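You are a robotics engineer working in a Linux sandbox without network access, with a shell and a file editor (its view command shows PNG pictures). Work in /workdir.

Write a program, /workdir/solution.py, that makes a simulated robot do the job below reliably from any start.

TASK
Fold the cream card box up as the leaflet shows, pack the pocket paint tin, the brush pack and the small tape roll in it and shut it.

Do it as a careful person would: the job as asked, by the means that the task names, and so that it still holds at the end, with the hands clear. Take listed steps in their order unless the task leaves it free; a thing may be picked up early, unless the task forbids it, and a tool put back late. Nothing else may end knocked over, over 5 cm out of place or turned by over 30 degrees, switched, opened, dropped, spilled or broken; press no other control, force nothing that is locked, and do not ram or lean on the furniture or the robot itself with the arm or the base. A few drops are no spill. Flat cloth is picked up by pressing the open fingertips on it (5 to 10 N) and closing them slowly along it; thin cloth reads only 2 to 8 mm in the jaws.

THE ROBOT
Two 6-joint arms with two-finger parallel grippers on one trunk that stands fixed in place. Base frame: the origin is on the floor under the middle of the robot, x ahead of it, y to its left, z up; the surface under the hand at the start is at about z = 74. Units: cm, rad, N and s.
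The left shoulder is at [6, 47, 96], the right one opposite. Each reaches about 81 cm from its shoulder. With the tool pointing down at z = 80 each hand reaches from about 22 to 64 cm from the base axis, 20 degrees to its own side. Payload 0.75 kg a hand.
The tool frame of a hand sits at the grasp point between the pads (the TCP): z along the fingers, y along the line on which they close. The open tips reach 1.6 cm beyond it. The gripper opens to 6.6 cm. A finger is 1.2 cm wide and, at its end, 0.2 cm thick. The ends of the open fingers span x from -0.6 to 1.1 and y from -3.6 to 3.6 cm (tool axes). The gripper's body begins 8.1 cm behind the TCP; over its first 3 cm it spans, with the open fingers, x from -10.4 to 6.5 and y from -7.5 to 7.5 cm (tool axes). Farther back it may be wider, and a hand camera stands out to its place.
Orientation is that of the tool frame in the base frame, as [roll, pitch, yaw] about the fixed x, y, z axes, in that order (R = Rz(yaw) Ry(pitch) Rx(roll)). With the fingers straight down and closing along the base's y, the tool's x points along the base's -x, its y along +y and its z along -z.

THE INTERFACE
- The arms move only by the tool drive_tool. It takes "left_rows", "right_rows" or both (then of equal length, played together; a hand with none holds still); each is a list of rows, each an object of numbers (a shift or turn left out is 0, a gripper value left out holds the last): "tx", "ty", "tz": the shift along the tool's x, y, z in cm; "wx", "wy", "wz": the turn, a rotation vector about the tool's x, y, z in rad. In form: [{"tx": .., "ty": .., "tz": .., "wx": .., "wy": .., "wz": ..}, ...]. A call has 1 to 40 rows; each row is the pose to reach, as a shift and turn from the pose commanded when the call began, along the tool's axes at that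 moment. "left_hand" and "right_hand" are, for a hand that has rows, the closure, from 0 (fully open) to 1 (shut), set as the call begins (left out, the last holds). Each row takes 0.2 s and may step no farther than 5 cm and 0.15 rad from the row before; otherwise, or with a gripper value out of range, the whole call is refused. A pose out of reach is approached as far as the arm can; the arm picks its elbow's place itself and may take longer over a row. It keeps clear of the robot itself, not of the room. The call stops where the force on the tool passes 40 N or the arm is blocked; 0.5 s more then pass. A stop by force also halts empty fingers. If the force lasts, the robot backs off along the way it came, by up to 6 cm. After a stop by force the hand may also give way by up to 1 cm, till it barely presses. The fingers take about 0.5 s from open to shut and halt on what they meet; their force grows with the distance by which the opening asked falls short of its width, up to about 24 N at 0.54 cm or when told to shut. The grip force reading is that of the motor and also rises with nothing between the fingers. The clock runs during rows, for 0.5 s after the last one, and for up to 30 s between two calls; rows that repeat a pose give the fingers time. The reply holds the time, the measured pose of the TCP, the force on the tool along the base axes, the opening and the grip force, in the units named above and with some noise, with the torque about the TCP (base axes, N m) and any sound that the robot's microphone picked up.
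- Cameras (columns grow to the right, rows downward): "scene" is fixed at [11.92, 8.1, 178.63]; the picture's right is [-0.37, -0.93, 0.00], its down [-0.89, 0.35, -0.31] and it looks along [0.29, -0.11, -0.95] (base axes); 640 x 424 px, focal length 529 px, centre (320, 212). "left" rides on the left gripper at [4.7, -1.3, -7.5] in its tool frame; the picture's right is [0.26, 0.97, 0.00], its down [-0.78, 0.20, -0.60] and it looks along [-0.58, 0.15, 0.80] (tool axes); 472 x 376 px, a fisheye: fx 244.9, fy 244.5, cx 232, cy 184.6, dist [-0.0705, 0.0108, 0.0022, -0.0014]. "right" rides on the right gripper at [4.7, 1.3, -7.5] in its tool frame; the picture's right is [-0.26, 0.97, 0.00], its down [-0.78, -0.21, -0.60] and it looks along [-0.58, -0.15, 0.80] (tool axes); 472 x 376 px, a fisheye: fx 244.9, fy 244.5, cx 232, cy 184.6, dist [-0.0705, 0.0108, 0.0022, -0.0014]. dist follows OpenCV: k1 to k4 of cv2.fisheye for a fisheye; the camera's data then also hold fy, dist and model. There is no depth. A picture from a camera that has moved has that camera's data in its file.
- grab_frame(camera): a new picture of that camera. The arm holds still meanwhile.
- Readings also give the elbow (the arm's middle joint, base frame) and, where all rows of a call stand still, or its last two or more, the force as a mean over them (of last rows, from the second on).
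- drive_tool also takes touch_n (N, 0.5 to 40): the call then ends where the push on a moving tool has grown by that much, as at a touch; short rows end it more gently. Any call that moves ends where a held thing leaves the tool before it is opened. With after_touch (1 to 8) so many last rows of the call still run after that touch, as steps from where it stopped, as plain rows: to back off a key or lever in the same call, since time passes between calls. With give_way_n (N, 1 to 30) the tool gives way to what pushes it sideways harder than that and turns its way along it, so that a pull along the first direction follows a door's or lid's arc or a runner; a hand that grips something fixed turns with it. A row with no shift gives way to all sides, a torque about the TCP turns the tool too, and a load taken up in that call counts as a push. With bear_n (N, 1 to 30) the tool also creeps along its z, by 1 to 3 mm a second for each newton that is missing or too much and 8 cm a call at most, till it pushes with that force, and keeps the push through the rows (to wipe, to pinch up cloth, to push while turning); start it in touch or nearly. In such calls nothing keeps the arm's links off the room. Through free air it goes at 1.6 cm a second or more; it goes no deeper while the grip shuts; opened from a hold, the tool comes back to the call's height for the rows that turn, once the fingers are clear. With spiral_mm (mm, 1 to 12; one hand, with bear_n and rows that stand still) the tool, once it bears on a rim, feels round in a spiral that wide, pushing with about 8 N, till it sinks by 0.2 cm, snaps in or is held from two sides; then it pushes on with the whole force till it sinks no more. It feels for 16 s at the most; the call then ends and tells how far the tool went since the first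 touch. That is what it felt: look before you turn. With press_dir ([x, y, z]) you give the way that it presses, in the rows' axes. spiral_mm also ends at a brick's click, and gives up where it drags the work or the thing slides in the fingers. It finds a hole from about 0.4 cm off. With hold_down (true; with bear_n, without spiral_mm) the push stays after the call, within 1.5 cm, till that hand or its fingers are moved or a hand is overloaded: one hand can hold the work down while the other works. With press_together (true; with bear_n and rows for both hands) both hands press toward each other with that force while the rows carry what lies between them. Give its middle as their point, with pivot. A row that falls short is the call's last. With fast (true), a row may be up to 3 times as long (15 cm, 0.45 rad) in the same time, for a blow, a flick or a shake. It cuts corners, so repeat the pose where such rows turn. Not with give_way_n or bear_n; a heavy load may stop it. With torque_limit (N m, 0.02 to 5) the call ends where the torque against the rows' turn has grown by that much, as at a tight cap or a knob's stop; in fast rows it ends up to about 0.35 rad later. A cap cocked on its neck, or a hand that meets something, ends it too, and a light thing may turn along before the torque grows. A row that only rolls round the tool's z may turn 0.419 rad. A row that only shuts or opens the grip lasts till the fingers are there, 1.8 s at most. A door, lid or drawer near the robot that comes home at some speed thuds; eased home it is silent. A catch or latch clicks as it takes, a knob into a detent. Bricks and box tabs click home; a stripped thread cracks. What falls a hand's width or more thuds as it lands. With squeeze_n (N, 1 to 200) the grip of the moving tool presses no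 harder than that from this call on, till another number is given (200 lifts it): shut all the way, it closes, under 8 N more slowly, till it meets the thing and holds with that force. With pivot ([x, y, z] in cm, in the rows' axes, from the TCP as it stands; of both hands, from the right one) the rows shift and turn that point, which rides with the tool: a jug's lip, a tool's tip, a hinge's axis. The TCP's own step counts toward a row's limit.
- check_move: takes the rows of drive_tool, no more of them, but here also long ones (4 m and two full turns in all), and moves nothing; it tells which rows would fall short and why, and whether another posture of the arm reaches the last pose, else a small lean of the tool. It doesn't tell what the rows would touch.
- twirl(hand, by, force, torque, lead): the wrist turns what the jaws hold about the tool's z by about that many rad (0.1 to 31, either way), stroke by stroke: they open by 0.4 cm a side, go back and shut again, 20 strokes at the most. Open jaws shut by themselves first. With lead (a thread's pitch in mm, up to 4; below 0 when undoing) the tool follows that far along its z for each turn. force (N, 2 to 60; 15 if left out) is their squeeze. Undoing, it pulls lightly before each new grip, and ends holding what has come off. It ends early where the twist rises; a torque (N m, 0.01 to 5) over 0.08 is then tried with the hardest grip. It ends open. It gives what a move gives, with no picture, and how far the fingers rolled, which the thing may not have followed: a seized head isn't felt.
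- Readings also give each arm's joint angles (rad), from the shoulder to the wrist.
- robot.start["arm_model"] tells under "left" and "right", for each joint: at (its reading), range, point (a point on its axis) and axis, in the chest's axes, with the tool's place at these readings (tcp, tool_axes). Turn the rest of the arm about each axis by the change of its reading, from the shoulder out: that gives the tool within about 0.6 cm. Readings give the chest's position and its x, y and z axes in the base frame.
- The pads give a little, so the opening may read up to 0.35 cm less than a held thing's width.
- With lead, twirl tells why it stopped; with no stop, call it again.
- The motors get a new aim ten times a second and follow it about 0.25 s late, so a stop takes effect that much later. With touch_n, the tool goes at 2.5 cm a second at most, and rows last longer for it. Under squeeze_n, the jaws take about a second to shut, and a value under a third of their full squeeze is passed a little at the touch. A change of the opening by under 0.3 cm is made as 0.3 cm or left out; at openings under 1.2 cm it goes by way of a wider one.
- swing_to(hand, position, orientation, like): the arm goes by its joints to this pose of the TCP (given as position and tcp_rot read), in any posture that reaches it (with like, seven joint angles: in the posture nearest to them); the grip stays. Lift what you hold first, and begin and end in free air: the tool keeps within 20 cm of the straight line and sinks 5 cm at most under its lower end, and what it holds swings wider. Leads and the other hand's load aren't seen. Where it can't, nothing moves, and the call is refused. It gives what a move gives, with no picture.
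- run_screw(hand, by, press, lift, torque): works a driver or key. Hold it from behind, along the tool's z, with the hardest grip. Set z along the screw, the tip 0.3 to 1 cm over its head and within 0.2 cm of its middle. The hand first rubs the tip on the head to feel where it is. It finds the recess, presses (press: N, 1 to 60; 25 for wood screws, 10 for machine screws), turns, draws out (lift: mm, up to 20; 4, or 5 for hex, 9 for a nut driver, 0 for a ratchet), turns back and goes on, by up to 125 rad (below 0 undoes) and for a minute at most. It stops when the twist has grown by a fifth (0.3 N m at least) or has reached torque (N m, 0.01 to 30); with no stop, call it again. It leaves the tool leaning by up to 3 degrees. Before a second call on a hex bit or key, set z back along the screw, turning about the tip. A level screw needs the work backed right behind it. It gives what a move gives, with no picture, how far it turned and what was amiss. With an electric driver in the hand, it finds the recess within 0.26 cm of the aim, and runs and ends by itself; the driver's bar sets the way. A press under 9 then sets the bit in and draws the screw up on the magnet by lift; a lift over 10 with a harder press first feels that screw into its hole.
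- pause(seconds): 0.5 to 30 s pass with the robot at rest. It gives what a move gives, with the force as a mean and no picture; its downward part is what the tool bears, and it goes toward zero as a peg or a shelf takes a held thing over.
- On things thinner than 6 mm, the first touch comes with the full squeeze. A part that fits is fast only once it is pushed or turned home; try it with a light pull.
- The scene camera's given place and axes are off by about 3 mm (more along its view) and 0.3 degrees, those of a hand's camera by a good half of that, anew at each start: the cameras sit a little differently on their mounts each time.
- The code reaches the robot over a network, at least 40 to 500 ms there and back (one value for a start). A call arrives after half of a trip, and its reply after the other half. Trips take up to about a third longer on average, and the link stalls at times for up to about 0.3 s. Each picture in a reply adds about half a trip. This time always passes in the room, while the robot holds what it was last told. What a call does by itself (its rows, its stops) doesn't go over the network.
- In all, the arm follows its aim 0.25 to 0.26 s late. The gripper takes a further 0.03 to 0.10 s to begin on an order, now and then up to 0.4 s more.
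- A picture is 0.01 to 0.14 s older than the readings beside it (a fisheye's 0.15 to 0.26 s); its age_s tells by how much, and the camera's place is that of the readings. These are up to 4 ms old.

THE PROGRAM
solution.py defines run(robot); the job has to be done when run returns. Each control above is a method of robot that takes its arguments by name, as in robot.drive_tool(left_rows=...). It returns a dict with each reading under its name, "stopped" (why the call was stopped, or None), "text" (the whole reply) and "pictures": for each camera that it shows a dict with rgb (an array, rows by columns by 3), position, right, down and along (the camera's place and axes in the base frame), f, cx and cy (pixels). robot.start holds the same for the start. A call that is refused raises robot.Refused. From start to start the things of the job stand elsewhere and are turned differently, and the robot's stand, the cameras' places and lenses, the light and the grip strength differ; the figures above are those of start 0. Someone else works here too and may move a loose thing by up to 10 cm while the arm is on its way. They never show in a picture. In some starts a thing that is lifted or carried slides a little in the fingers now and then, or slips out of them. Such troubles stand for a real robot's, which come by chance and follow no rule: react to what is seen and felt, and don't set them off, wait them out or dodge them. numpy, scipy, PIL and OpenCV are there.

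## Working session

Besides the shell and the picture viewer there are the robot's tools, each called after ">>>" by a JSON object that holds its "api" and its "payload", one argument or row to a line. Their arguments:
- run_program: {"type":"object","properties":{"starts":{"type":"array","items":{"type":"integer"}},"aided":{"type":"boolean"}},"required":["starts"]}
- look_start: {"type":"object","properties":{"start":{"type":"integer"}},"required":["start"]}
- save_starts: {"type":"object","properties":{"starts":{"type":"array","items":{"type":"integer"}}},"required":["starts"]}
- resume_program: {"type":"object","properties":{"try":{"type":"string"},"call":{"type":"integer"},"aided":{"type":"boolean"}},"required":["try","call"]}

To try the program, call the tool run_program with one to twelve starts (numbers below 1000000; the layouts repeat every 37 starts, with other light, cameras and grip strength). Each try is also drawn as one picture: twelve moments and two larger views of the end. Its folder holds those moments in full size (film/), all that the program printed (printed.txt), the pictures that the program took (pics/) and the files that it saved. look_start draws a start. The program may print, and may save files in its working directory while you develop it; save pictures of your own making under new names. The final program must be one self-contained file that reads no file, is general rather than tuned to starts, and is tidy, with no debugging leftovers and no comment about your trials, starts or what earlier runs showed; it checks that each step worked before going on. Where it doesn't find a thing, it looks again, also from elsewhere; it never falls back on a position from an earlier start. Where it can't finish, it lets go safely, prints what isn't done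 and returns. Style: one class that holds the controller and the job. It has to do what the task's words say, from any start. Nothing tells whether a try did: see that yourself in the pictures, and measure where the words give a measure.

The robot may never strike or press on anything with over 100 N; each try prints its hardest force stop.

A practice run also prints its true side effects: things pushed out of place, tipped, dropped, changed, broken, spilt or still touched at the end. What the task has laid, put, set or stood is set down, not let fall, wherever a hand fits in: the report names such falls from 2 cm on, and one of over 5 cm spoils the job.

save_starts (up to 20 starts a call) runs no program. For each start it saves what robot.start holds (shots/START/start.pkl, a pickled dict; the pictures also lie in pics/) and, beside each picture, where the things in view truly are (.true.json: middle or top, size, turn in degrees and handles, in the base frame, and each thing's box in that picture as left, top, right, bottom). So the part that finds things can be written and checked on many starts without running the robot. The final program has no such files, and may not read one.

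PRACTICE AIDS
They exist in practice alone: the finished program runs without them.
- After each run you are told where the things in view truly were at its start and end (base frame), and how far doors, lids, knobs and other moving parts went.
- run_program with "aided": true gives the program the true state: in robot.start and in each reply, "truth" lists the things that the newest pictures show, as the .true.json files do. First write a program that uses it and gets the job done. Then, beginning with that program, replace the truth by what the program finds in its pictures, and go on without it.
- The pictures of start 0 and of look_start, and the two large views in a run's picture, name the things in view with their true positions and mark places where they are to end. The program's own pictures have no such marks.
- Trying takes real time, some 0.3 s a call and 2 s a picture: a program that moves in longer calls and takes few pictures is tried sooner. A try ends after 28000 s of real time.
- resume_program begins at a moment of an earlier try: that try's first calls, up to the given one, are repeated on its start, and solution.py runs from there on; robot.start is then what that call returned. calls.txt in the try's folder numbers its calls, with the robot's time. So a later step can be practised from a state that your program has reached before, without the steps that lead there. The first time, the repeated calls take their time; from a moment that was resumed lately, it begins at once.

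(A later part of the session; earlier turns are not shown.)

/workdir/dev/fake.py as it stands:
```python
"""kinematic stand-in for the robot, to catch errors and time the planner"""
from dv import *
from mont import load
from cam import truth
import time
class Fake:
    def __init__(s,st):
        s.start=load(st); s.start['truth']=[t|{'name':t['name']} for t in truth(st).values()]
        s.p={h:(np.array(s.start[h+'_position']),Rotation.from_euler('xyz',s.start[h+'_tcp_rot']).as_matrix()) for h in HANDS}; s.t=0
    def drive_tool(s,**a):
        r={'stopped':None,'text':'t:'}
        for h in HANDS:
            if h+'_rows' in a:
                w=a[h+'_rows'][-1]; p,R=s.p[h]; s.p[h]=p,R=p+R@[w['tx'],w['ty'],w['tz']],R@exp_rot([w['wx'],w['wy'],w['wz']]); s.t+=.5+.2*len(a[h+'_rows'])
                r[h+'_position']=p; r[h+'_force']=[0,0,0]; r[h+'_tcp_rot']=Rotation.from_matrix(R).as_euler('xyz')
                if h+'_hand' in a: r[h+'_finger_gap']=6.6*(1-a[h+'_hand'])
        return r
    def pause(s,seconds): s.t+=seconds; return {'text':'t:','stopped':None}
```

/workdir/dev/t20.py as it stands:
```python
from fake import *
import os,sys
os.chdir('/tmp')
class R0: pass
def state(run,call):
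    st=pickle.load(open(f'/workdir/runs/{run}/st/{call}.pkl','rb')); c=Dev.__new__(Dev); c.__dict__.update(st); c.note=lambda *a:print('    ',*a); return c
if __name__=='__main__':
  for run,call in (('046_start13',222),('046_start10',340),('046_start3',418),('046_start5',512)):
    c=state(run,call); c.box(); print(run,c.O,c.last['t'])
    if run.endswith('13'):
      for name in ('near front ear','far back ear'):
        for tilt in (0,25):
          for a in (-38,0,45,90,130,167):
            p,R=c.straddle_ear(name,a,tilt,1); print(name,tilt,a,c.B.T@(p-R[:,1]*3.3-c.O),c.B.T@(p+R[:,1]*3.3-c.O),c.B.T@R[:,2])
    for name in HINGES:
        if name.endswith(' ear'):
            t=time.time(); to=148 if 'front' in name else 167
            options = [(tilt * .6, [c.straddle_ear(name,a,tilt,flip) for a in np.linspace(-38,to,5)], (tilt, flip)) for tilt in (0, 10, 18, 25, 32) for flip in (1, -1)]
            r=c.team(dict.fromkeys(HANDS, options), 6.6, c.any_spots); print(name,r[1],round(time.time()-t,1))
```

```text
truly, at the start (base frame, cm): cream card box middle [41.6, 3.2, 74.1], turned 8.0 degrees; pocket paint tin middle [67.1, -26.5, 74.8], turned 71.0 degrees; cream card box inside top [41.6, 3.3, 74.3], turned 8.0 degrees; brush pack middle [58.6, -19.7, 74.8], turned 101.0 degrees; small tape roll middle [39.2, -22.5, 74.9], turned 12.0 degrees; cream card box left side middle [30.6, 1.6, 74.1], turned to 0.0 degrees (shut 90.0, open 0.0); cream card box left back ear middle [29.1, 12.0, 74.1], turned to 0.0 degrees (shut 90.0, open 0.0); cream card box back wall middle [40.1, 13.7, 74.1], turned to -0.0 degrees (shut 90.0, open 0.0); cream card box left front ear middle [32.1, -9.1, 74.1], turned to -0.0 degrees (shut 90.0, open 0.0); cream card box front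 wall middle [43.1, -7.4, 74.1], turned to -0.0 degrees (shut 90.0, open 0.0); cream card box left lid wing middle [28.6, 22.5, 74.1], turned to 0.0 degrees (shut 90.0, open 0.0); cream card box right side middle [52.6, 4.7, 74.1], turned to 0.0 degrees (shut 90.0, open 0.0); cream card box lid middle [38.6, 23.7, 74.1], turned to 0.0 degrees (shut 90.0, open 0.0); cream card box wall top middle [43.5, -10.1, 74.1], turned to -0.0 degrees (shut 90.0, open 0.0); cream card box right back ear middle [51.1, 15.2, 74.1], turned to 0.0 degrees (shut 90.0, open 0.0); cream card box inner wall middle [43.9, -12.8, 74.1], turned to 0.0 degrees (shut 90.0, open 0.0)
truly, at the end (base frame, cm): cream card box inside top [38.6, -8.9, 74.3], turned -3.0 degrees; cream card box wall top middle [38.2, -16.9, 79.0], turned to 92.7 degrees (shut 90.0, open 0.0); cream card box front wall middle [38.2, -17.2, 76.6], turned to 89.4 degrees (shut 90.0, open 0.0); cream card box inner wall middle [38.3, -16.5, 76.6], turned to 86.5 degrees (shut 90.0, open 0.0); cream card box lid flap middle [38.3, -16.1, 76.4], turned to 84.9 degrees (shut 90.0, open 0.0); cream card box left side middle [30.1, -8.6, 76.6], turned to 91.5 degrees (shut 90.0, open 0.0); cream card box left lid wing middle [30.7, -8.2, 76.8], turned to 96.5 degrees (shut 90.0, open 0.0); cream card box lid middle [38.7, -8.3, 78.7], turned to 94.8 degrees (shut 90.0, open 0.0); grey paint pot middle [35.5, 48.8, 75.2], turned 90.0 degrees; cream card box back wall middle [39.1, -0.8, 76.6], turned to 87.6 degrees (shut 90.0, open 0.0); violet paint pot middle [42.1, 48.8, 75.2], turned 90.0 degrees; cream card box right side middle [47.2, -9.5, 76.6], turned to 91.5 degrees (shut 90.0, open 0.0); ochre paint pot middle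 [48.7, 48.8, 75.2], turned 90.0 degrees; black paint pot middle [35.5, 55.2, 75.2], turned 90.0 degrees; lemon yellow paint pot middle [42.1, 55.2, 75.2], turned 90.0 degrees; turquoise paint pot middle [48.7, 55.2, 75.2], turned 90.0 degrees
truly, parts that move: cream card box left side turns from 90 (shut) to 0 (open) degrees: 0 at the start, 0 to 159.4 on the way, 91.5 at the end; cream card box left back ear turns from 90 (shut) to 0 (open) degrees: 0 at the start, -73.8 to 160.5 on the way, 89.5 at the end; cream card box back wall turns from 90 (shut) to 0 (open) degrees: -0 at the start, -1.3 to 90.7 on the way, 87.6 at the end; cream card box left front ear turns from 90 (shut) to 0 (open) degrees: -0 at the start, -73.8 to 148.5 on the way, 89.6 at the end; cream card box front wall turns from 90 (shut) to 0 (open) degrees: -0 at the start, -0 to 94.1 on the way, 89.4 at the end; cream card box left lid wing turns from 90 (shut) to 0 (open) degrees: 0 at the start, 0 to 162.7 on the way, 96.5 at the end; cream card box right side turns from 90 (shut) to 0 (open) degrees: 0 at the start, 0 to 159.3 on the way, 91.5 at the end; cream card box lid turns from 90 (shut) to 0 (open) degrees: 0 at the start, -0.6 to 95 on the way, 94.8 at the end
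The box is folded, packed and shut.
N=92.0 nb=90.0 bk=88.0 nf=90.0 fr=89.0 nw=96.0 F=92.0 lid=95.0 rim=93.0 fb=90.0 in=86.0 ff=90.0 flap=85.0 fw=100.0 B=38.6,-9.0,0.0/-3/0

start 13: the program ran to its end; ended at 133 s after 54 calls; force stops 2, the hardest at 40 N; side effects: none; picture: runs/051_start13/film.png
truly, at the start (base frame, cm): cream card box middle [39.9, 2.0, 74.1], turned 0.0 degrees; pocket paint tin middle [62.4, -29.0, 74.8], turned -166.0 degrees; cream card box inside top [39.9, 2.2, 74.3], turned 0.0 degrees; brush pack middle [41.8, -26.2, 74.8], turned 32.0 degrees; small tape roll middle [28.0, -22.1, 74.9], turned 157.0 degrees; cream card box left side middle [28.8, 2.1, 74.1], turned to 0.0 degrees (shut 90.0, open 0.0); cream card box front wall middle [39.9, -8.6, 74.1], turned to -0.0 degrees (shut 90.0, open 0.0); cream card box back wall middle [39.9, 12.7, 74.1], turned to -0.0 degrees (shut 90.0, open 0.0); cream card box left front ear middle [28.8, -8.7, 74.1], turned to -0.0 degrees (shut 90.0, open 0.0); cream card box left back ear middle [28.8, 12.7, 74.1], turned to 0.0 degrees (shut 90.0, open 0.0); cream card box wall top middle [39.9, -11.4, 74.1], turned to -0.0 degrees (shut 90.0, open 0.0); cream card box right side middle [51.0, 2.0, 74.1], turned to 0.0 degrees (shut 90.0, open 0.0); cream card box inner wall middle [39.9, -14.1, 74.1], turned to 0.0 degrees (shut 90.0, open 0.0); cream card box right front ear middle [51.0, -8.7, 74.1], turned to -0.0 degrees (shut 90.0, open 0.0); cream card box right back ear middle [51.0, 12.6, 74.1], turned to 0.0 degrees (shut 90.0, open 0.0); cream card box lid middle [40.0, 22.8, 74.1], turned to 0.0 degrees (shut 90.0, open 0.0)
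truly, at the end (base frame, cm): cream card box middle [39.9, 2.0, 74.1], turned 0.0 degrees; pocket paint tin middle [62.4, -29.0, 74.8], turned -166.0 degrees; cream card box inside top [39.9, 2.2, 74.3], turned 0.0 degrees; brush pack middle [41.8, -26.2, 74.8], turned 32.0 degrees; small tape roll middle [28.0, -22.1, 74.9], turned 157.0 degrees; cream card box lid flap middle [40.0, 32.4, 74.1], turned to 0.0 degrees (shut 90.0, open 0.0); violet paint pot middle [37.1, 43.8, 75.2], turned 90.0 degrees; cream card box left lid wing middle [29.9, 23.1, 74.1], turned to 0.0 degrees (shut 90.0, open 0.0); cream card box inner wall middle [39.9, -14.1, 74.1], turned to 0.0 degrees (shut 90.0, open 0.0); cream card box left front ear middle [28.8, -8.7, 74.1], turned to -0.0 degrees (shut 90.0, open 0.0); black paint pot middle [30.5, 50.2, 75.2], turned 90.0 degrees; cream card box lid middle [40.0, 22.8, 74.1], turned to 0.0 degrees (shut 90.0, open 0.0); ochre paint pot middle [43.7, 43.8, 75.2], turned 90.0 degrees; cream card box wall top middle [39.9, -11.4, 74.1], turned to -0.0 degrees (shut 90.0, open 0.0); cream card box front wall middle [39.9, -8.6, 74.1], turned to -0.0 degrees (shut 90.0, open 0.0); turquoise paint pot middle [43.7, 50.2, 75.2], turned 90.0 degrees
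truly, parts that move: cream card box left side turns from 90 (shut) to 0 (open) degrees: 0 at the start, 0 to 0 on the way, 0 at the end; cream card box front wall turns from 90 (shut) to 0 (open) degrees: -0 at the start, -0 to -0 on the way, -0 at the end; cream card box back wall turns from 90 (shut) to 0 (open) degrees: -0 at the start, -0 to -0 on the way, -0 at the end; cream card box left front ear turns from 90 (shut) to 0 (open) degrees: -0 at the start, -0 to -0 on the way, -0 at the end; cream card box left back ear turns from 90 (shut) to 0 (open) degrees: 0 at the start, 0 to 0 on the way, 0 at the end; cream card box wall top turns from 90 (shut) to 0 (open) degrees: -0 at the start, -0 to -0 on the way, -0 at the end; cream card box right side turns from 90 (shut) to 0 (open) degrees: 0 at the start, 0 to 0 on the way, 0 at the end; cream card box inner wall turns from 90 (shut) to 0 (open) degrees: 0 at the start, 0 to 0 on the way, 0 at the end
Given up (the arm falls short). Not done: begin, get bearings, fold walls, fold ears, fold front, pack all, fold lid, shut lid
B=39.9,2.0,0.0/0/0
```

```bash
cd /workdir/dev; for s in 13 12 2 16 1; do ./ls_ 051_start$s | awk -v s=$s '/^\/workdir/{p=($0 ~ "start" s "$")} p' | tail -n 13 | cut -c1-200; done
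```

```text
/workdir/runs/051_start13
 [begin] {BACK OFF stopped in row 25 (left hand): the force on the tool passed i} {gauge right [0. 0. 0. 0. 0. 0.]} {BACK OFF the arm falls short} {gauge right [-0.66 2.25 -0.74 -0.12 0.55 8.66]} {BAC
99 move -> B=43.9,-4.4,0.1/0/0
125 move -> B=39.1,-0.1,0.1/2/0
142 far -> fb=-26 F=92 ff=-31 B=39.1,-0.5,0.1/2/0
200 move -> B=40.1,0.3,0/2/0
218 near -> nb=-40 N=94 F=90 nf=-40 B=39.7,-0.3,0.1/2/0 [fold_ears]
260 move -> B=37,-0.5,0.1/3/0
276 near front ear -> N=82 nf=87 B=36.9,-0.4,0.1/3/0
298 near back ear -> nb=93 N=77 B=36.6,-0.7,0.1/3/0
320 far front ear -> F=80 ff=83 B=36.3,-0.4,0.1/3/0
342 far back ear {BACK OFF the arm falls short} {gauge left [-0.26 0.02 0.02 0.07 0. 1.07]} -> B=36.3,-0.5,0.1/3/0
369 far back ear {BACK OFF the arm falls short} {gauge left [-0.35 0.09 -0.37 0.47 0.57 1.48]} ->
397 far back ear {BACK OFF the arm falls short} {gauge left [-0.2 0.09 0.14 0.03 -0.15 0.95]} -> B=36.2,-0.6,0.1/3/0
425 far back ear {BACK OFF the arm falls short} {gauge left [-0.47 0.11 -0.39 0.41 0.21 0.95]} -> B=36.2,-0.7,0.1/3/0 {FAILED folding the far back ear panel} {BACK OFF folding the far back ear panel}
379 far back ear -> F=77 fb=95 B=34.2,9.9,0.1/4/0
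402 move -> nf=87 B=37.4,6.3,0/4/0 [fold_front]
418 front wall -> N=78 fr=6 F=78 in=50 fb=90 B=38.5,6.7,0.1/5/0
458 front wall -> fr=7 in=56 B=38.4,6.5,0.1/5/0
484 front wall -> F=79 in=60 fb=82 B=39.1,6.7,0.1/4/0
510 front wall -> in=62 fb=77 B=38.8,6.8,0.1/4/0
536 front wall {BACK OFF stopped in row 6 (right hand): the force on the tool passed i} {gauge right [-0.05 -0.15 0.02 0.36 -0.37 -0.23]} {gauge left [ 0.22 -0.09 -0.18 -0.47 -0.74 0.07]} -> fr=5 rim=
563 front wall {BACK OFF stopped in row 6 (right hand): the force on the tool passed i} {gauge right [ 0. -0.16 0.05 0.21 -0.75 0.07]} {gauge left [ 0. -0.06 -0.16 -0.38 -0.67 0.18]} -> B=39.4,6.5,0.1
590 front wall {BACK OFF stopped in row 6 (right hand): the force on the tool passed i} {gauge right [ 0.03 -0.11 -0.02 0.36 -0.65 -0.05]} {gauge left [ 0.08 -0.19 -0.26 -0.25 -0.66 0.07]} -> B=39.7,6
617 move -> in=62 B=37.7,6.4,0.1/9/0
632 front wall {BACK OFF stopped in row 6 (right hand): the force on the tool passed i} {gauge right [-0.04 0.04 -0.12 0.5 -0.83 0.18]} {gauge left [-0.06 -0.05 -0.26 -0.54 -0.85 -0.16]} -> in=63 B=38
659 front wall -> fr=8 in=79 B=37.8,6.5,0/11/0
685 front wall -> in=81 B=37.7,6.4,0.1/11/0 {FAILED folding the front wall} {BACK OFF folding the front wall}
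413 front wall -> N=92 B=37.8,7.4,0/5/0
431 front wall -> F=92 ff=88 B=37.4,7.6,0.1/7/0
452 front wall -> fr=89 rim=92 nf=90 in=87 ff=90 B=37.5,7.3,0.1/6/0 [pack_all]
506 move -> rim=90 in=89 B=37.6,-1.3,0.1/0/0
521 packing the brush pack {gauge right [-0.17 -0.18 0.07 0.51 -0.51 0. ]} -> B=37.5,-1.4,0/0/0
548 packing the paint tin ->
577 packing the paint tin -> N=91 B=37.2,-1.5,0/-1/0
612 packing the tape roll -> [fold_lid]
632 move -> rim=88 in=92 B=39.3,-16.9,0/0/0
644 near wing -> nw=14 B=38.9,-16.7,0/1/0
688 near wing {gauge right [-0.06 -0.08 0.98 0.03 0.05 -0. ]} -> B=38.7,-16.7,0/2/0
730 near wing {gauge right [-0.04 -0.02 1.41 -0.1 0.05 0. ]} -> B=38.5,-16.6,0/2/0
780 near wing {gauge right [-0.06 0.13 1.58 -0.1 0.05 -0.28]} -> rim=87 B=38.3,-16.6,0/3/0 {FAILED folding the near wing panel} {BACK OFF folding the near wing panel}
634 move -> in=90 rim=89 B=39.5,-16.8,0/1/0
646 near wing -> nw=98 B=39.2,-16.5,0/1/0
698 move -> in=92 rim=87 B=36.2,-17,0/0/0
709 far wing -> nw=85 fw=97 B=36.4,-17.4,0/2/0
751 flap -> flap=64 B=36.9,-17.6,0/3/0
793 move -> in=94 rim=85 B=38.2,-7.2,0/0/0 [shut_lid]
806 shutting the lid {BACK OFF the box is not where it was} -> in=86 N=91 rim=93 bk=44 fb=96 lid=19 flap=58 nw=83 B=38.3,-9.5,0/-1/0
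849 move -> in=88 rim=91 B=37.9,-7.3,0/-1/0
860 shutting the lid {BACK OFF the box is not where it was} -> in=86 rim=93 bk=45 fb=95 lid=20 flap=60 nw=82 fw=96 B=33.4,-11,0/21/0
903 move -> in=88 rim=91 bk=44 F=91 lid=19 B=37.2,-7.2,0/2/0
916 shutting the lid {BACK OFF the box is not where it was} -> in=86 rim=93 fb=96 lid=20 flap=61 nw=81 B=37.3,-10,0/1/0
941 move -> in=88 rim=91 lid=19 B=37.8,-7.2,0/0/0
952 shutting the lid {BACK OFF the box is not where it was} -> in=86 rim=93 lid=20 B=37.8,-10.1,0/-1/0 {FAILED shutting the lid} {BACK OFF shutting the lid}
```

```bash
cd /workdir/runs; for d in 051_*; do echo $d $(grep -c ' vis ' $d/log.txt) $(grep -c 'DENIED' $d/log.txt) $(grep 'vis begin' $d/log.txt); awk '/^#[0-9]/{n=$1} /WRONG/{$1="";print "   ",n,$0}' $d/log.txt | cut -c1-120 | head -8; done; head -c 2500 051_start13/log.txt | cut -c1-200 | grep -v trim
```

```text
051_start1 82 11 vis begin [ 0.1 -0. 0.1]
    #440  survey [-0.1 0. -0.6] fr=50+9 in=36-17 N=92+3 F=77-1 WRONG
    #450  survey [-0.4 0.1 -0.9] fr=50-22 in=36+28 N=92+4 F=77-1 WRONG
    #751  survey [ 0.3 0. -0.1] N=92+7 nw=85+15 fw=97-0 WRONG
    #849  survey [ 0.5 0. -0.5] bk=44-26 lid=19+21 WRONG
    #903  survey [ 4.4 4.1 -0.1] bk=45+43 lid=20+56 flap=60+30 WRONG
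    #941  survey [ 0.5 0.1 -0.3] bk=44-27 lid=20+23 WRONG
051_start10 76 0 vis begin [-0.3 -0.1 -0.1]
051_start12 40 0 vis begin [-0.1 -0.4 -0.2]
051_start13 0 0
051_start16 68 0 vis begin [ 0.5 -0. 0.3]
    #216  look [ 0.9 -0.1 0.5] N=20-16 WRONG
    #413  survey [ 0.4 -0.1 -0.7] fr=50-3 in=43+6 N=78+17 F=77-0 WRONG
051_start18 76 2 vis begin [ 0. -0.1 0.4]
    #878  survey [0.3 0.1 0.2] bk=47-30 lid=29+35 F=92+7 WRONG
051_start2 73 0 vis begin [0.5 0.2 0.2]
    #536  survey [0.5 0.2 0.6] fr=7-6 N=78+18 F=79-1 WRONG
    #563  survey [ 0.5 0.2 -0.2] fr=5-5 N=78+17 F=79-0 WRONG
    #590  survey [0.5 0.3 0.2] fr=5-5 N=78+17 F=79-1 WRONG
    #617  survey [0.5 0.2 0.5] fr=5-5 N=78+18 F=79-1 WRONG
    #659  survey [0.6 0.2 0.1] fr=5-3 N=78+18 F=79-1 WRONG
    #685  survey [0.6 0.2 0.3] fr=7+8 N=78+19 F=79-1 WRONG
    #711  survey [0.6 0.2 0.4] fr=7+9 N=78+19 F=79-1 WRONG
051_start3 94 6 vis begin [ 0.3 0.2 -0.1]
    #526  survey [0.4 0.3 0.5] fr=52-2 N=75+19 F=78-1 WRONG
    #1018  survey [ 0.6 -0.6 -0.4] flap=67-17 N=92+7 WRONG
    #1082  survey [ 0.6 0.2 -0.2] bk=46-20 lid=29+19 WRONG
051_start5 72 0 vis begin [0.1 0.2 0.2]
051_start7 67 0 vis begin [ 0.5 -0.6 -0.2]
    #485  survey [ 0.4 -0.7 -0.1] fr=51-13 in=45+19 N=81+1 F=77-0 WRONG
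    ##### begin
    at 0
    travel right 359
#1  r -8.4,-28.1,16.5 e3.6,-3.1,-0.5 F7,-32,5 g6.6 | B=39.9,2.0,0.0/0/0
    travel left 379
    see scene 212 223 1 spread 4.7 
    see left 124 137 1 spread 16.9 
    see left 133 136 1 spread 3.5 
#16  l -5.8,-8.9,16.0 e1.2,0.1,7.0 F3,-7,2 g6.6 |  stopped in row 25 (left hand): the force on the tool passed its limit at 40 N (the readings are from after the stop) (hand on the 
    BACK OFF stopped in row 25 (left hand): the force on the tool passed its limit at 40 N (the readings are from after the stop) (hand on the other arm); the commanded pose is now the measured one
    at 16
    travel right 110
    gauge right [0. 0. 0. 0. 0. 0.]
    travel right 261
#20  r -9.6,-28.8,20.6 e2.4,-3.8,3.6 F-1,-40,-1 g6.6 |  right hand out of reach, approached as far as the arm can: row 6 (row 6: the arm would meet the other arm; short by 1.2 cm and 0.0
    BACK OFF the arm falls short
    at 20
    travel right 12
    gauge right [-0.66  2.25 -0.74 -0.12  0.55  8.66]
    travel right 261
#25  r -9.8,-28.8,20.8 e2.2,-3.8,3.8 F4,5,4 g6.6 |  right hand out of reach, approached as far as the arm can: row 7 (row 7: the arm would meet the other arm; short by 1.3 cm and 0.0 stopped in row 8 
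    BACK OFF stopped in row 8 (right hand): the force on the tool passed its limit at 40 N (the readings are from after the stop) (hand on the other arm); the commanded pose is now the measured one
    at 27
    gauge left [0. 0. 0. 0. 0. 0.]
    gauge right [ 0.28 -0.29 -0.1  -1.02 -0.24 -0.21]
    see scene 206 221 1 spread 3.6 
    see left 117 133 1 spread 2.4 
    see left 123 135 1 spread 2.2 
#48  l -9.0,-4.7,17.0 e-2.0,4.3,8.0 F-5,10,3 g6.6 |  left hand out of reach, approached as far as the arm can: row 21 (row 21: the arm would meet the other arm; short by 1.5 cm and 0.
    BACK OFF the arm falls short
    gauge left [-0.06 -0.09 -0.67  0.8   0.46  0.29]
```

```bash
cd /workdir/dev; cat > t39.py <<'E'
from t20 import *
for s in (13,12,1,3,5,10,7,16,2,18):
    c=state(f'051_start{s}',0); print(s,c.goal['left'][0],c.goal['right'][0],c.arm['left']['point'][1],c.arm['right']['point'][1])
E
python3 t39.py; W=190 ./lq 051_start12 342 356; grep -h 'travel [lr]' ../runs/051_*/log.txt | sort | uniq -c | sort -k4 -n | tail -n 12
```

```text
13 [35.1   1.06 95.16] [ 43.48 -35.64 101.39] [ 5.99 47.01 96.  ] [  5.99 -46.99  96.  ]
12 [35.17  0.67 97.84] [ 28.26 -34.23 103.83] [ 6.01 47.01 96.  ] [  6.01 -46.99  96.  ]
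1 [33.   12.2  99.18] [ 32.63 -13.1   96.88] [ 6.   46.99 95.99] [  6.   -47.01  95.99]
3 [32.25 13.99 98.61] [ 32.96 -12.34 100.03] [ 5.98 47.   96.  ] [  5.98 -47.    96.  ]
5 [32.97 12.06 96.85] [ 32.12 -14.28  99.33] [ 6.   47.   95.99] [  6.   -47.    95.99]
10 [ 32.4   13.7  101.47] [ 39.61 -12.49  95.17] [ 6.02 47.   96.  ] [  6.02 -47.    96.  ]
7 [35.78 31.79 97.72] [34.74 -5.21 98.57] [ 6.   46.99 96.  ] [  6.   -47.01  96.  ]
16 [ 34.35   7.67 100.08] [ 39.54 -32.27 100.89] [ 6.   47.01 96.01] [  6.   -46.99  96.01]
2 [ 32.47  13.57 102.82] [ 32.29 -14.07 104.03] [ 6.   47.01 96.01] [  6.   -46.99  96.01]
18 [34.61  6.14 99.42] [ 36.66 -32.69 104.25] [ 6.02 47.   96.  ] [  6.02 -47.    96.  ]
/workdir/runs/051_start12
    vis survey [-0.1 -0.6 -0.6] N=77+7 F=80-0 ff=83+1 
    STATE nb=93 N=77 fb=-26 F=80 nf=87 ff=83 B=36.3,-0.4,0.1/3/0
    == folding the far back ear panel
    team left 9 27 (0, -16) lean [0. 0. 1.]
    far back ear (10, 1)
    vis look [-0.1 -0.6 -0.6] N=77+7 
    travel left 55
    vis look [-0.1 -0.6 -0.9] N=77+6 
#356  l 10.5,8,3.3 e3.4,7.1,2 F-6,6,-1 g6.6 |  left hand out of reach, approached as far as the arm can: row 2 (row 2: joint 6 at its end (1 is at the shoulder); short by 1.1 cm
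    BACK OFF the arm falls short
      1     travel left 50
      1     travel left 52
      1     travel left 55
      1     travel left 83
      2     travel left 84
      1     travel left 86
      1     travel right 89
      1     travel right 110
      2     travel right 261
      1     travel right 328
      1     travel right 359
      1     travel left 379
```

```bash
cd /workdir/dev; for s in 5 10 7 1 3 16 18; do echo "== $s"; awk '/##### fold_front/{p=1} /##### pack_all/{p=0} p' ../runs/051_start$s/log.txt | sed 's/\.0\b//g' | awk '/^#[0-9]/{n=$1; split($0,a,"|"); m=split(a[2],b," "); for(i=1;i<=m;i++){split(b[i],c,"="); v[c[1]]=c[2]}} /ridge/{printf "%s ridge %s %s", n,$2,$3} /pinch/{printf " pinch %s %s/%s/%s", $2,v["fr"],v["rim"],v["in"]} /click/{printf " CLICK%s",n} /BACK OFF/{printf " {%s %s %s %s}",$3,$4,$5,$6} /STATE/{printf " -> %s/%s/%s N%s F%s\n",v["fr"],v["rim"],v["in"],v["N"],v["F"]}'; done
```

```text
== 5
 -> 51/2/44 N77 F76
 -> 51/2/44 N92 F76
 -> 50/1/44 N92 F92
#540 ridge -3 5.5 pinch 0.84 91/54/124 {stopped in row 6} -> 52/39/80 N F92
#601 ridge -3 5.5 pinch 4.44 72/9/112 {the double wall is} -> 52/21/80 N F92
#629 ridge -1.5 5.5 pinch 4.17 73/9/113 {the double wall is} -> 52/19/80 N F92
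#657 ridge -3 7 pinch 4.44 68/14/108 {the double wall is} -> 52/19/80 N F92
#685 ridge -3 7 pinch 4.44 66/15/106 {the double wall is} -> 52/19/80 N F92
#713 ridge -1.5 7 pinch 4.38 74/7/102 {the double wall is} -> 52/18/80 N F92
#741 ridge -3 7 pinch 4.41 68/13/108 {the double wall is} -> 52/18/80 N F92
 {folding the front wall}== 10
 -> 51/1/45 N78 F
 -> 50/1/45 N92 F
 -> 46/2/45 N92 F92
#595 ridge 3 -5.5 pinch 1.46 91/33/132 -> 52/31/82 N92 F92
#644 ridge 3 -5.5 pinch 2.21 91/14/121 {the double wall is} -> 52/25/82 N92 F92
#672 ridge -3 5.5 pinch 4.45 67/15/106 {the double wall is} -> 52/19/82 N92 F92
#700 ridge -3 7 pinch 4.39 70/13/108 {the double wall is} -> 52/19/82 N92 F92
#728 ridge 1.5 -5.5 pinch 4.16 71/12/109 {the double wall is} -> 52/19/82 N92 F92
#756 ridge -3 5.5 pinch 4.39 69/13/108 {the double wall is} -> 52/19/82 N92 F92
#784 ridge -3 7 pinch 4.45 69/14/107 {the double wall is} -> 52/19/82 N92 F92
 {folding the front wall}== 7
 -> 51/1/45 N F
 -> 50/1/45 N92 F
 -> 50/1/45 N92 F92
#524 ridge -3 5.5 pinch 1.51 91/36/131 {stopped in row 6} -> 52/39/81 N F92
#585 ridge -3 5.5 pinch 0.83 91/56/123 -> 52/37/81 N F89
#627 ridge -3 5.5 pinch 3.35 89/-3/114 {the double wall is} -> 52/13/81 N F92
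#655 ridge -3 5.5 pinch 0.86 91/55/124 -> 52/39/81 N F92
#726 ridge -3 5.5 pinch 4.64 64/19/102 {the double wall is} -> 52/23/81 N F92
#754 ridge -3 5.5 pinch 4.46 68/16/105 {the double wall is} -> 52/23/81 N F92
#782 ridge -1.5 7 pinch 4.25 66/16/105 {the double wall is} -> 52/23/81 N F92
 {folding the front wall}== 1
 -> 51/1/36 N F77
 -> 50/1/36 N92 F77
 {the box is not} -> 50/1/36 N92 F77
 -> 50/1/36 N92 F92
#471 ridge 3 -5.5 pinch 1.3 91/36/131 CLICK#524 {stopped in row 2} -> 89/93/ N F92
== 3
 -> 52/1/35 N F78
 -> 52/1/35 N92 F78
 -> 52/1/35 N92 F92
#565 ridge -3 7 pinch 1.15 91/44/128 -> 53/38/80 N92 F88
#632 ridge -3 7 pinch 3.28 90/-7/116 {the double wall is} -> 53/9/80 N92 F92
#660 ridge -3 5.5 pinch 0.83 91/56/123 CLICK#714 -> 89/92/87 N92 F92
== 16
 -> 50/6/43 N F77
 -> 50/6/43 N92 F77
 -> 50/6/43 N92 F92
#452 ridge -3 5.5 pinch 1.32 91/39/130 CLICK#485 -> 89/92/87 N92 F92
== 18
 -> 51/5/36 N F78
 -> 51/5/36 N92 F78
 -> 51/5/36 N92 F92
#495 ridge 1.5 -5.5 pinch 1.02 91/47/127 CLICK#529 -> 89/92/87 N92 F92
```

```bash
cd /workdir/dev; g(){ sed 's/\.0\b//g' ../runs/051_start$1/log.txt | awk -v a=$2 -v b=$3 '/^#[0-9]/{n=substr($1,2)+0} n>=a&&n<=b' | grep -v '^ *trim\|^ *see' | sed 's/ B=[^ ]*//; s/wait | *$/w/' | grep -v '^#[0-9]* w$' | cut -c1-${4:-120}; }; declare -f g > g.sh; g 5 549 590; echo; g 16 461 490
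```

```text
#549  r -2.9,-10,13.4 e0.1,0,-0.1 F-6,-10,1 g6.6 | 
#551  pic right | 
    vis look [-0.2  0.3  0.9] 
#552  r -2.8,-18.2,11.1 e0.2,0.3,0.3 F8,8,-3 g6.6 | 
#553  r -2.9,-15.1,6.8 e0.1,-0.1,-0 F-6,-8,1 g5.2 | 
#554  r -2.7,-8.5,6.6 e0.3,-0.1,0.1 F-8,-10,2 g5.2 | nf=90 fr=90 rim=5 in=56 ff=90
#555  r -2.8,-7.3,5 e0.2,-0.2,-0.1 F-6,-10,5 g4.2 | rim=12 in=87
#556  r -2.9,-7.1,4.2 e0.1,-0.2,-0.3 F-6,-8,4 g3.9 | rim=11 in=102
#557  r -3,-7,3.5 e0,-0.3,-0.3 F-6,-8,5 g3.5 | fr=88 in=115
#558  r -3,-7.1,3 e-0,-0.2,-0.3 F-7,-9,5 g3.5 | fr=85 in=123
#559  r -3,-7.2,2.5 e0,-0.3,-0.3 F-7,-8,5 g2.9 | fr=89 rim=10 in=134
#560  r -3,-7.3,2.4 e-0,-0,-0 F-8,-8,6 g2.3 | fr=90 in=140
#561  r -3,-7.4,2.4 e-0,0.1,0.1 F-7,-7,6 g1.9 | fr=91 rim=20 in=137
#562  r -2.9,-7.4,2.1 e0.1,0.3,0.8 F-2,0,11 g1.9 | rim=23 in=135
#563  r -2.9,-7.9,1.7 e0.1,-0.1,0.4 F-7,-9,12 g0.8 | rim=54 in=124
    pinch 0.84
#564  r -3.1,-7.7,1.2 e-0.1,0,-0.1 F-4,-7,5 g1.2 | rim=49
#565  r -3,-7.8,1.2 e-0,-0,-0.1 F7,9,-7 g1.2 | rim=50
#566  l -0.1,5.3,1.4 e-0.1,0.1,0.1 F-1,-0,-5 g0 |
#567  l 5.6,-7.7,8.2 e0.1,-0.2,-0 F-6,8,2 g0 | 
#568  l 5.5,-7.5,6.3 e0,0.1,-0.2 F-1,1,3 g0 | 
#569  l 5.5,-7.5,5.5 e-0,0.1,0.3 F-8,10,21 g0 | bk=-1 fr=90 rim=52 in=123
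#570 wait | rim=54 in=122
#571  l 5.5,-7.4,5.4 e0,0.2,0.2 F-4,5,29 g0 | rim=69 in=111
#572 wait | bk=-0
#573  l 5.6,-7.4,5.3 e0.1,0.3,0.1 F-0,0,35 g0 | rim=70 in=110
#575  r -3,-7.8,1.1 e0,-0.1,-0.2 F-6,-7,3 g1.4 | in=109
#576  r -3,-7.8,1.2 e-0,-0.1,-0.1 F-3,-6,-5 g0.8 | in=110
#577  l 5.6,-7.4,5.4 e0.1,0.3,0.2 F-4,4,31 g0 | 
#579  l 5.6,-7.4,5.4 e0.1,0.3,0.2 F-6,8,16 g0 |
#580 wait | rim=69 in=111
#581  r -3,-7.7,1.4 e0,0.1,0.1 F6,9,-4 g1.3 | rim=68 in=107
#582  r -2.9,-7.8,1.4 e0.1,-0,0.1 F4,5,-0 g0.9 | bk=-1 rim=69 in=111
#583  l 5.7,-7.4,5.4 e0.2,0.2,0.2 F-3,6,15 g0 | 
#585  l 5.7,-7.4,5.3 e0.2,0.2,0.1 F-2,2,27 g0 | bk=-0
#586 wait | rim=70 in=110
#587  l 5.6,-7.4,5.5 e0.1,0.2,0.3 F-1,1,-0 g0 | stopped in row 6 (left hand): the force on the tool passed its limit at 
    BACK OFF stopped in row 6 (left hand): the force on the tool passed its limit at 40 N (the readings are from after t
#588  r -2.6,-7.5,2 e0.2,0.3,0.3 F5,6,-6 g6.6 | nf=89 fr=62 rim=39 in=83 ff=89
#589  r -3.1,-7.5,9 e0.2,0.3,0.3 F-1,-1,-5 g6.6 | fr=61
#590  l 6,-7.5,6 e0.4,-0.1,0.2 F6,-7,-5 g0 | nf=88 fr=52 in=81 ff=88

#461  r -3,-10,13.4 e0,0,-0.1 F-7,-12,-0 g6.6 | 
#463  pic right | 
    vis look [ 0.2 -0.1 -0.8] 
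#464  r -3.1,-18.3,11 e-0.1,0.2,0.2 F8,9,-3 g6.6 | 
#465  r -3.2,-14.9,6.9 e-0.2,-0.1,0 F-6,-7,1 g5.2 | 
#466  r -3,-8.4,6.5 e0,-0.1,0.1 F-6,-10,3 g5.2 | fr=88 rim=8 nf=90 in=55 ff=90
#467  r -3,-7.3,4.9 e0,-0.2,-0.2 F-6,-11,6 g4.2 | fr=90 rim=17 in=84
#468  r -3,-7.2,4.2 e0,-0.3,-0.2 F-5,-8,6 g3.9 | rim=16 in=99
#469  r -3.2,-7.1,3.4 e-0.2,-0.4,-0.4 F-6,-9,4 g3.6 | fr=85 rim=15 in=115
#470  r -3.1,-7.1,2.9 e-0.1,-0.3,-0.3 F-6,-10,5 g3.3 | fr=87 in=124
#471  r -3.2,-7.3,2.5 e-0.2,-0.3,-0.3 F-7,-8,5 g2.9 | fr=90 rim=14 in=135
#472  r -3.2,-7.4,2.4 e-0.2,-0.1,-0 F-7,-6,6 g2.5 | fr=91 rim=15 in=139
#473  r -3.2,-7.2,2.4 e-0.2,0.3,0.2 F-5,-2,5 g1.9 | rim=21 in=136
#474  r -3.1,-7.2,2.2 e-0.1,0.5,0.9 F-1,2,13 g1.9 | rim=23 in=135
#475  r -3.1,-7.4,2 e-0.1,0.3,0.7 F-3,-1,12 g1.3 | rim=39 in=130
    pinch 1.32
#476  r -3.1,-7.4,1.7 e-0.1,0.4,0.4 F-1,3,6 g1.8 | rim=34 in=131
#477  r -3.1,-7.4,1.6 e-0.1,0.3,0.3 F-1,1,4 g1.6 | rim=39 in=129
#478  l -0.2,5.5,1.3 e-0.1,0.1,-0 F-1,1,-5 g0 | rim=40 in=128
#479  l 5.8,-7.6,8.2 e0.3,-0,-0 F-3,3,2 g0 | rim=41
#480  l 5.6,-7.6,6.4 e0.1,0,-0.1 F3,-2,4 g0 | fr=90
#481  l 5.4,-7.4,5.5 e-0.1,0.2,0.3 F-8,7,19 g0 | bk=-1 rim=46 in=126
#482 wait | rim=50 in=124
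#483  l 5.5,-7.2,5.1 e-0,0.4,-0.1 F6,-4,27 g0 | rim=70 in=110
#484 wait | bk=-0 rim=80 in=100
#485  l 5.5,-7.2,5 e-0,0.5,-0.2 F-2,3,31 g0 | rim=82 in=98 heard: click, click
#486 wait | rim=86 in=95
#487  r -3,-8,1.1 e-0,-0.3,-0.2 F-0,-1,-4 g1.4 | rim=94 in=87
#488  l 5.5,-7.1,4.8 e-0,0.5,-0.3 F-8,10,28 g0 |
#490  l 5.6,-5.5,8.2 e0.1,0.1,-0 F9,-10,-4 g0 | fr=89 rim=92
```

```bash
cd /workdir; ls; ls dev; wc -l dev/p?* dev/job.py dev/dv.py; cat solution.py
```

```text
dev
pics
runs
shots
solution.py
start0
__pycache__
a.png
cam.py
ctl.py
dv.py
e1.py
e2.py
e3.py
e4.py
e5.py
ed.py
fake.py
g.sh
ident.py
ident2.py
ident3.py
job.py
job_v1.py
job_v2.py
kin.py
lg
lib.py
lined.pkl
lq
ls_
m0.png
m1.png
m2.png
mk
mont.py
o1.txt
o2.txt
p1.py
p2.py
p3.py
p3_old.py
p4.py
p5.py
p6.py
show.py
t1.py
t10.py
t11.py
t12.py
t13.py
t14.py
t15.py
t16.py
t17.py
t18.py
t19.py
t2.py
t20.py
t21.py
t22.py
t23.py
t24.py
t25.py
t26.py
t27.py
t28.py
t29.py
t3.py
t30.py
t31.py
t32.py
t33.py
t34.py
t35.py
t36.py
t37.py
t38.py
t39.py
t4.py
t5.py
t6.py
t7.py
t8.py
t9.py
tab.py
vs.py
vz.py
z.py
    96 dev/p1.py
   308 dev/p2.py
   375 dev/p3.py
   313 dev/p3_old.py
   235 dev/p4.py
   340 dev/p5.py
   165 dev/p6.py
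  1519 dev/job.py
   101 dev/dv.py
  3452 total
import sys; sys.path.insert(0,'/workdir/dev')
from dv import *
def run(robot):
    c=Dev(robot); c.digits=0
    c.go_on(ALL)
```

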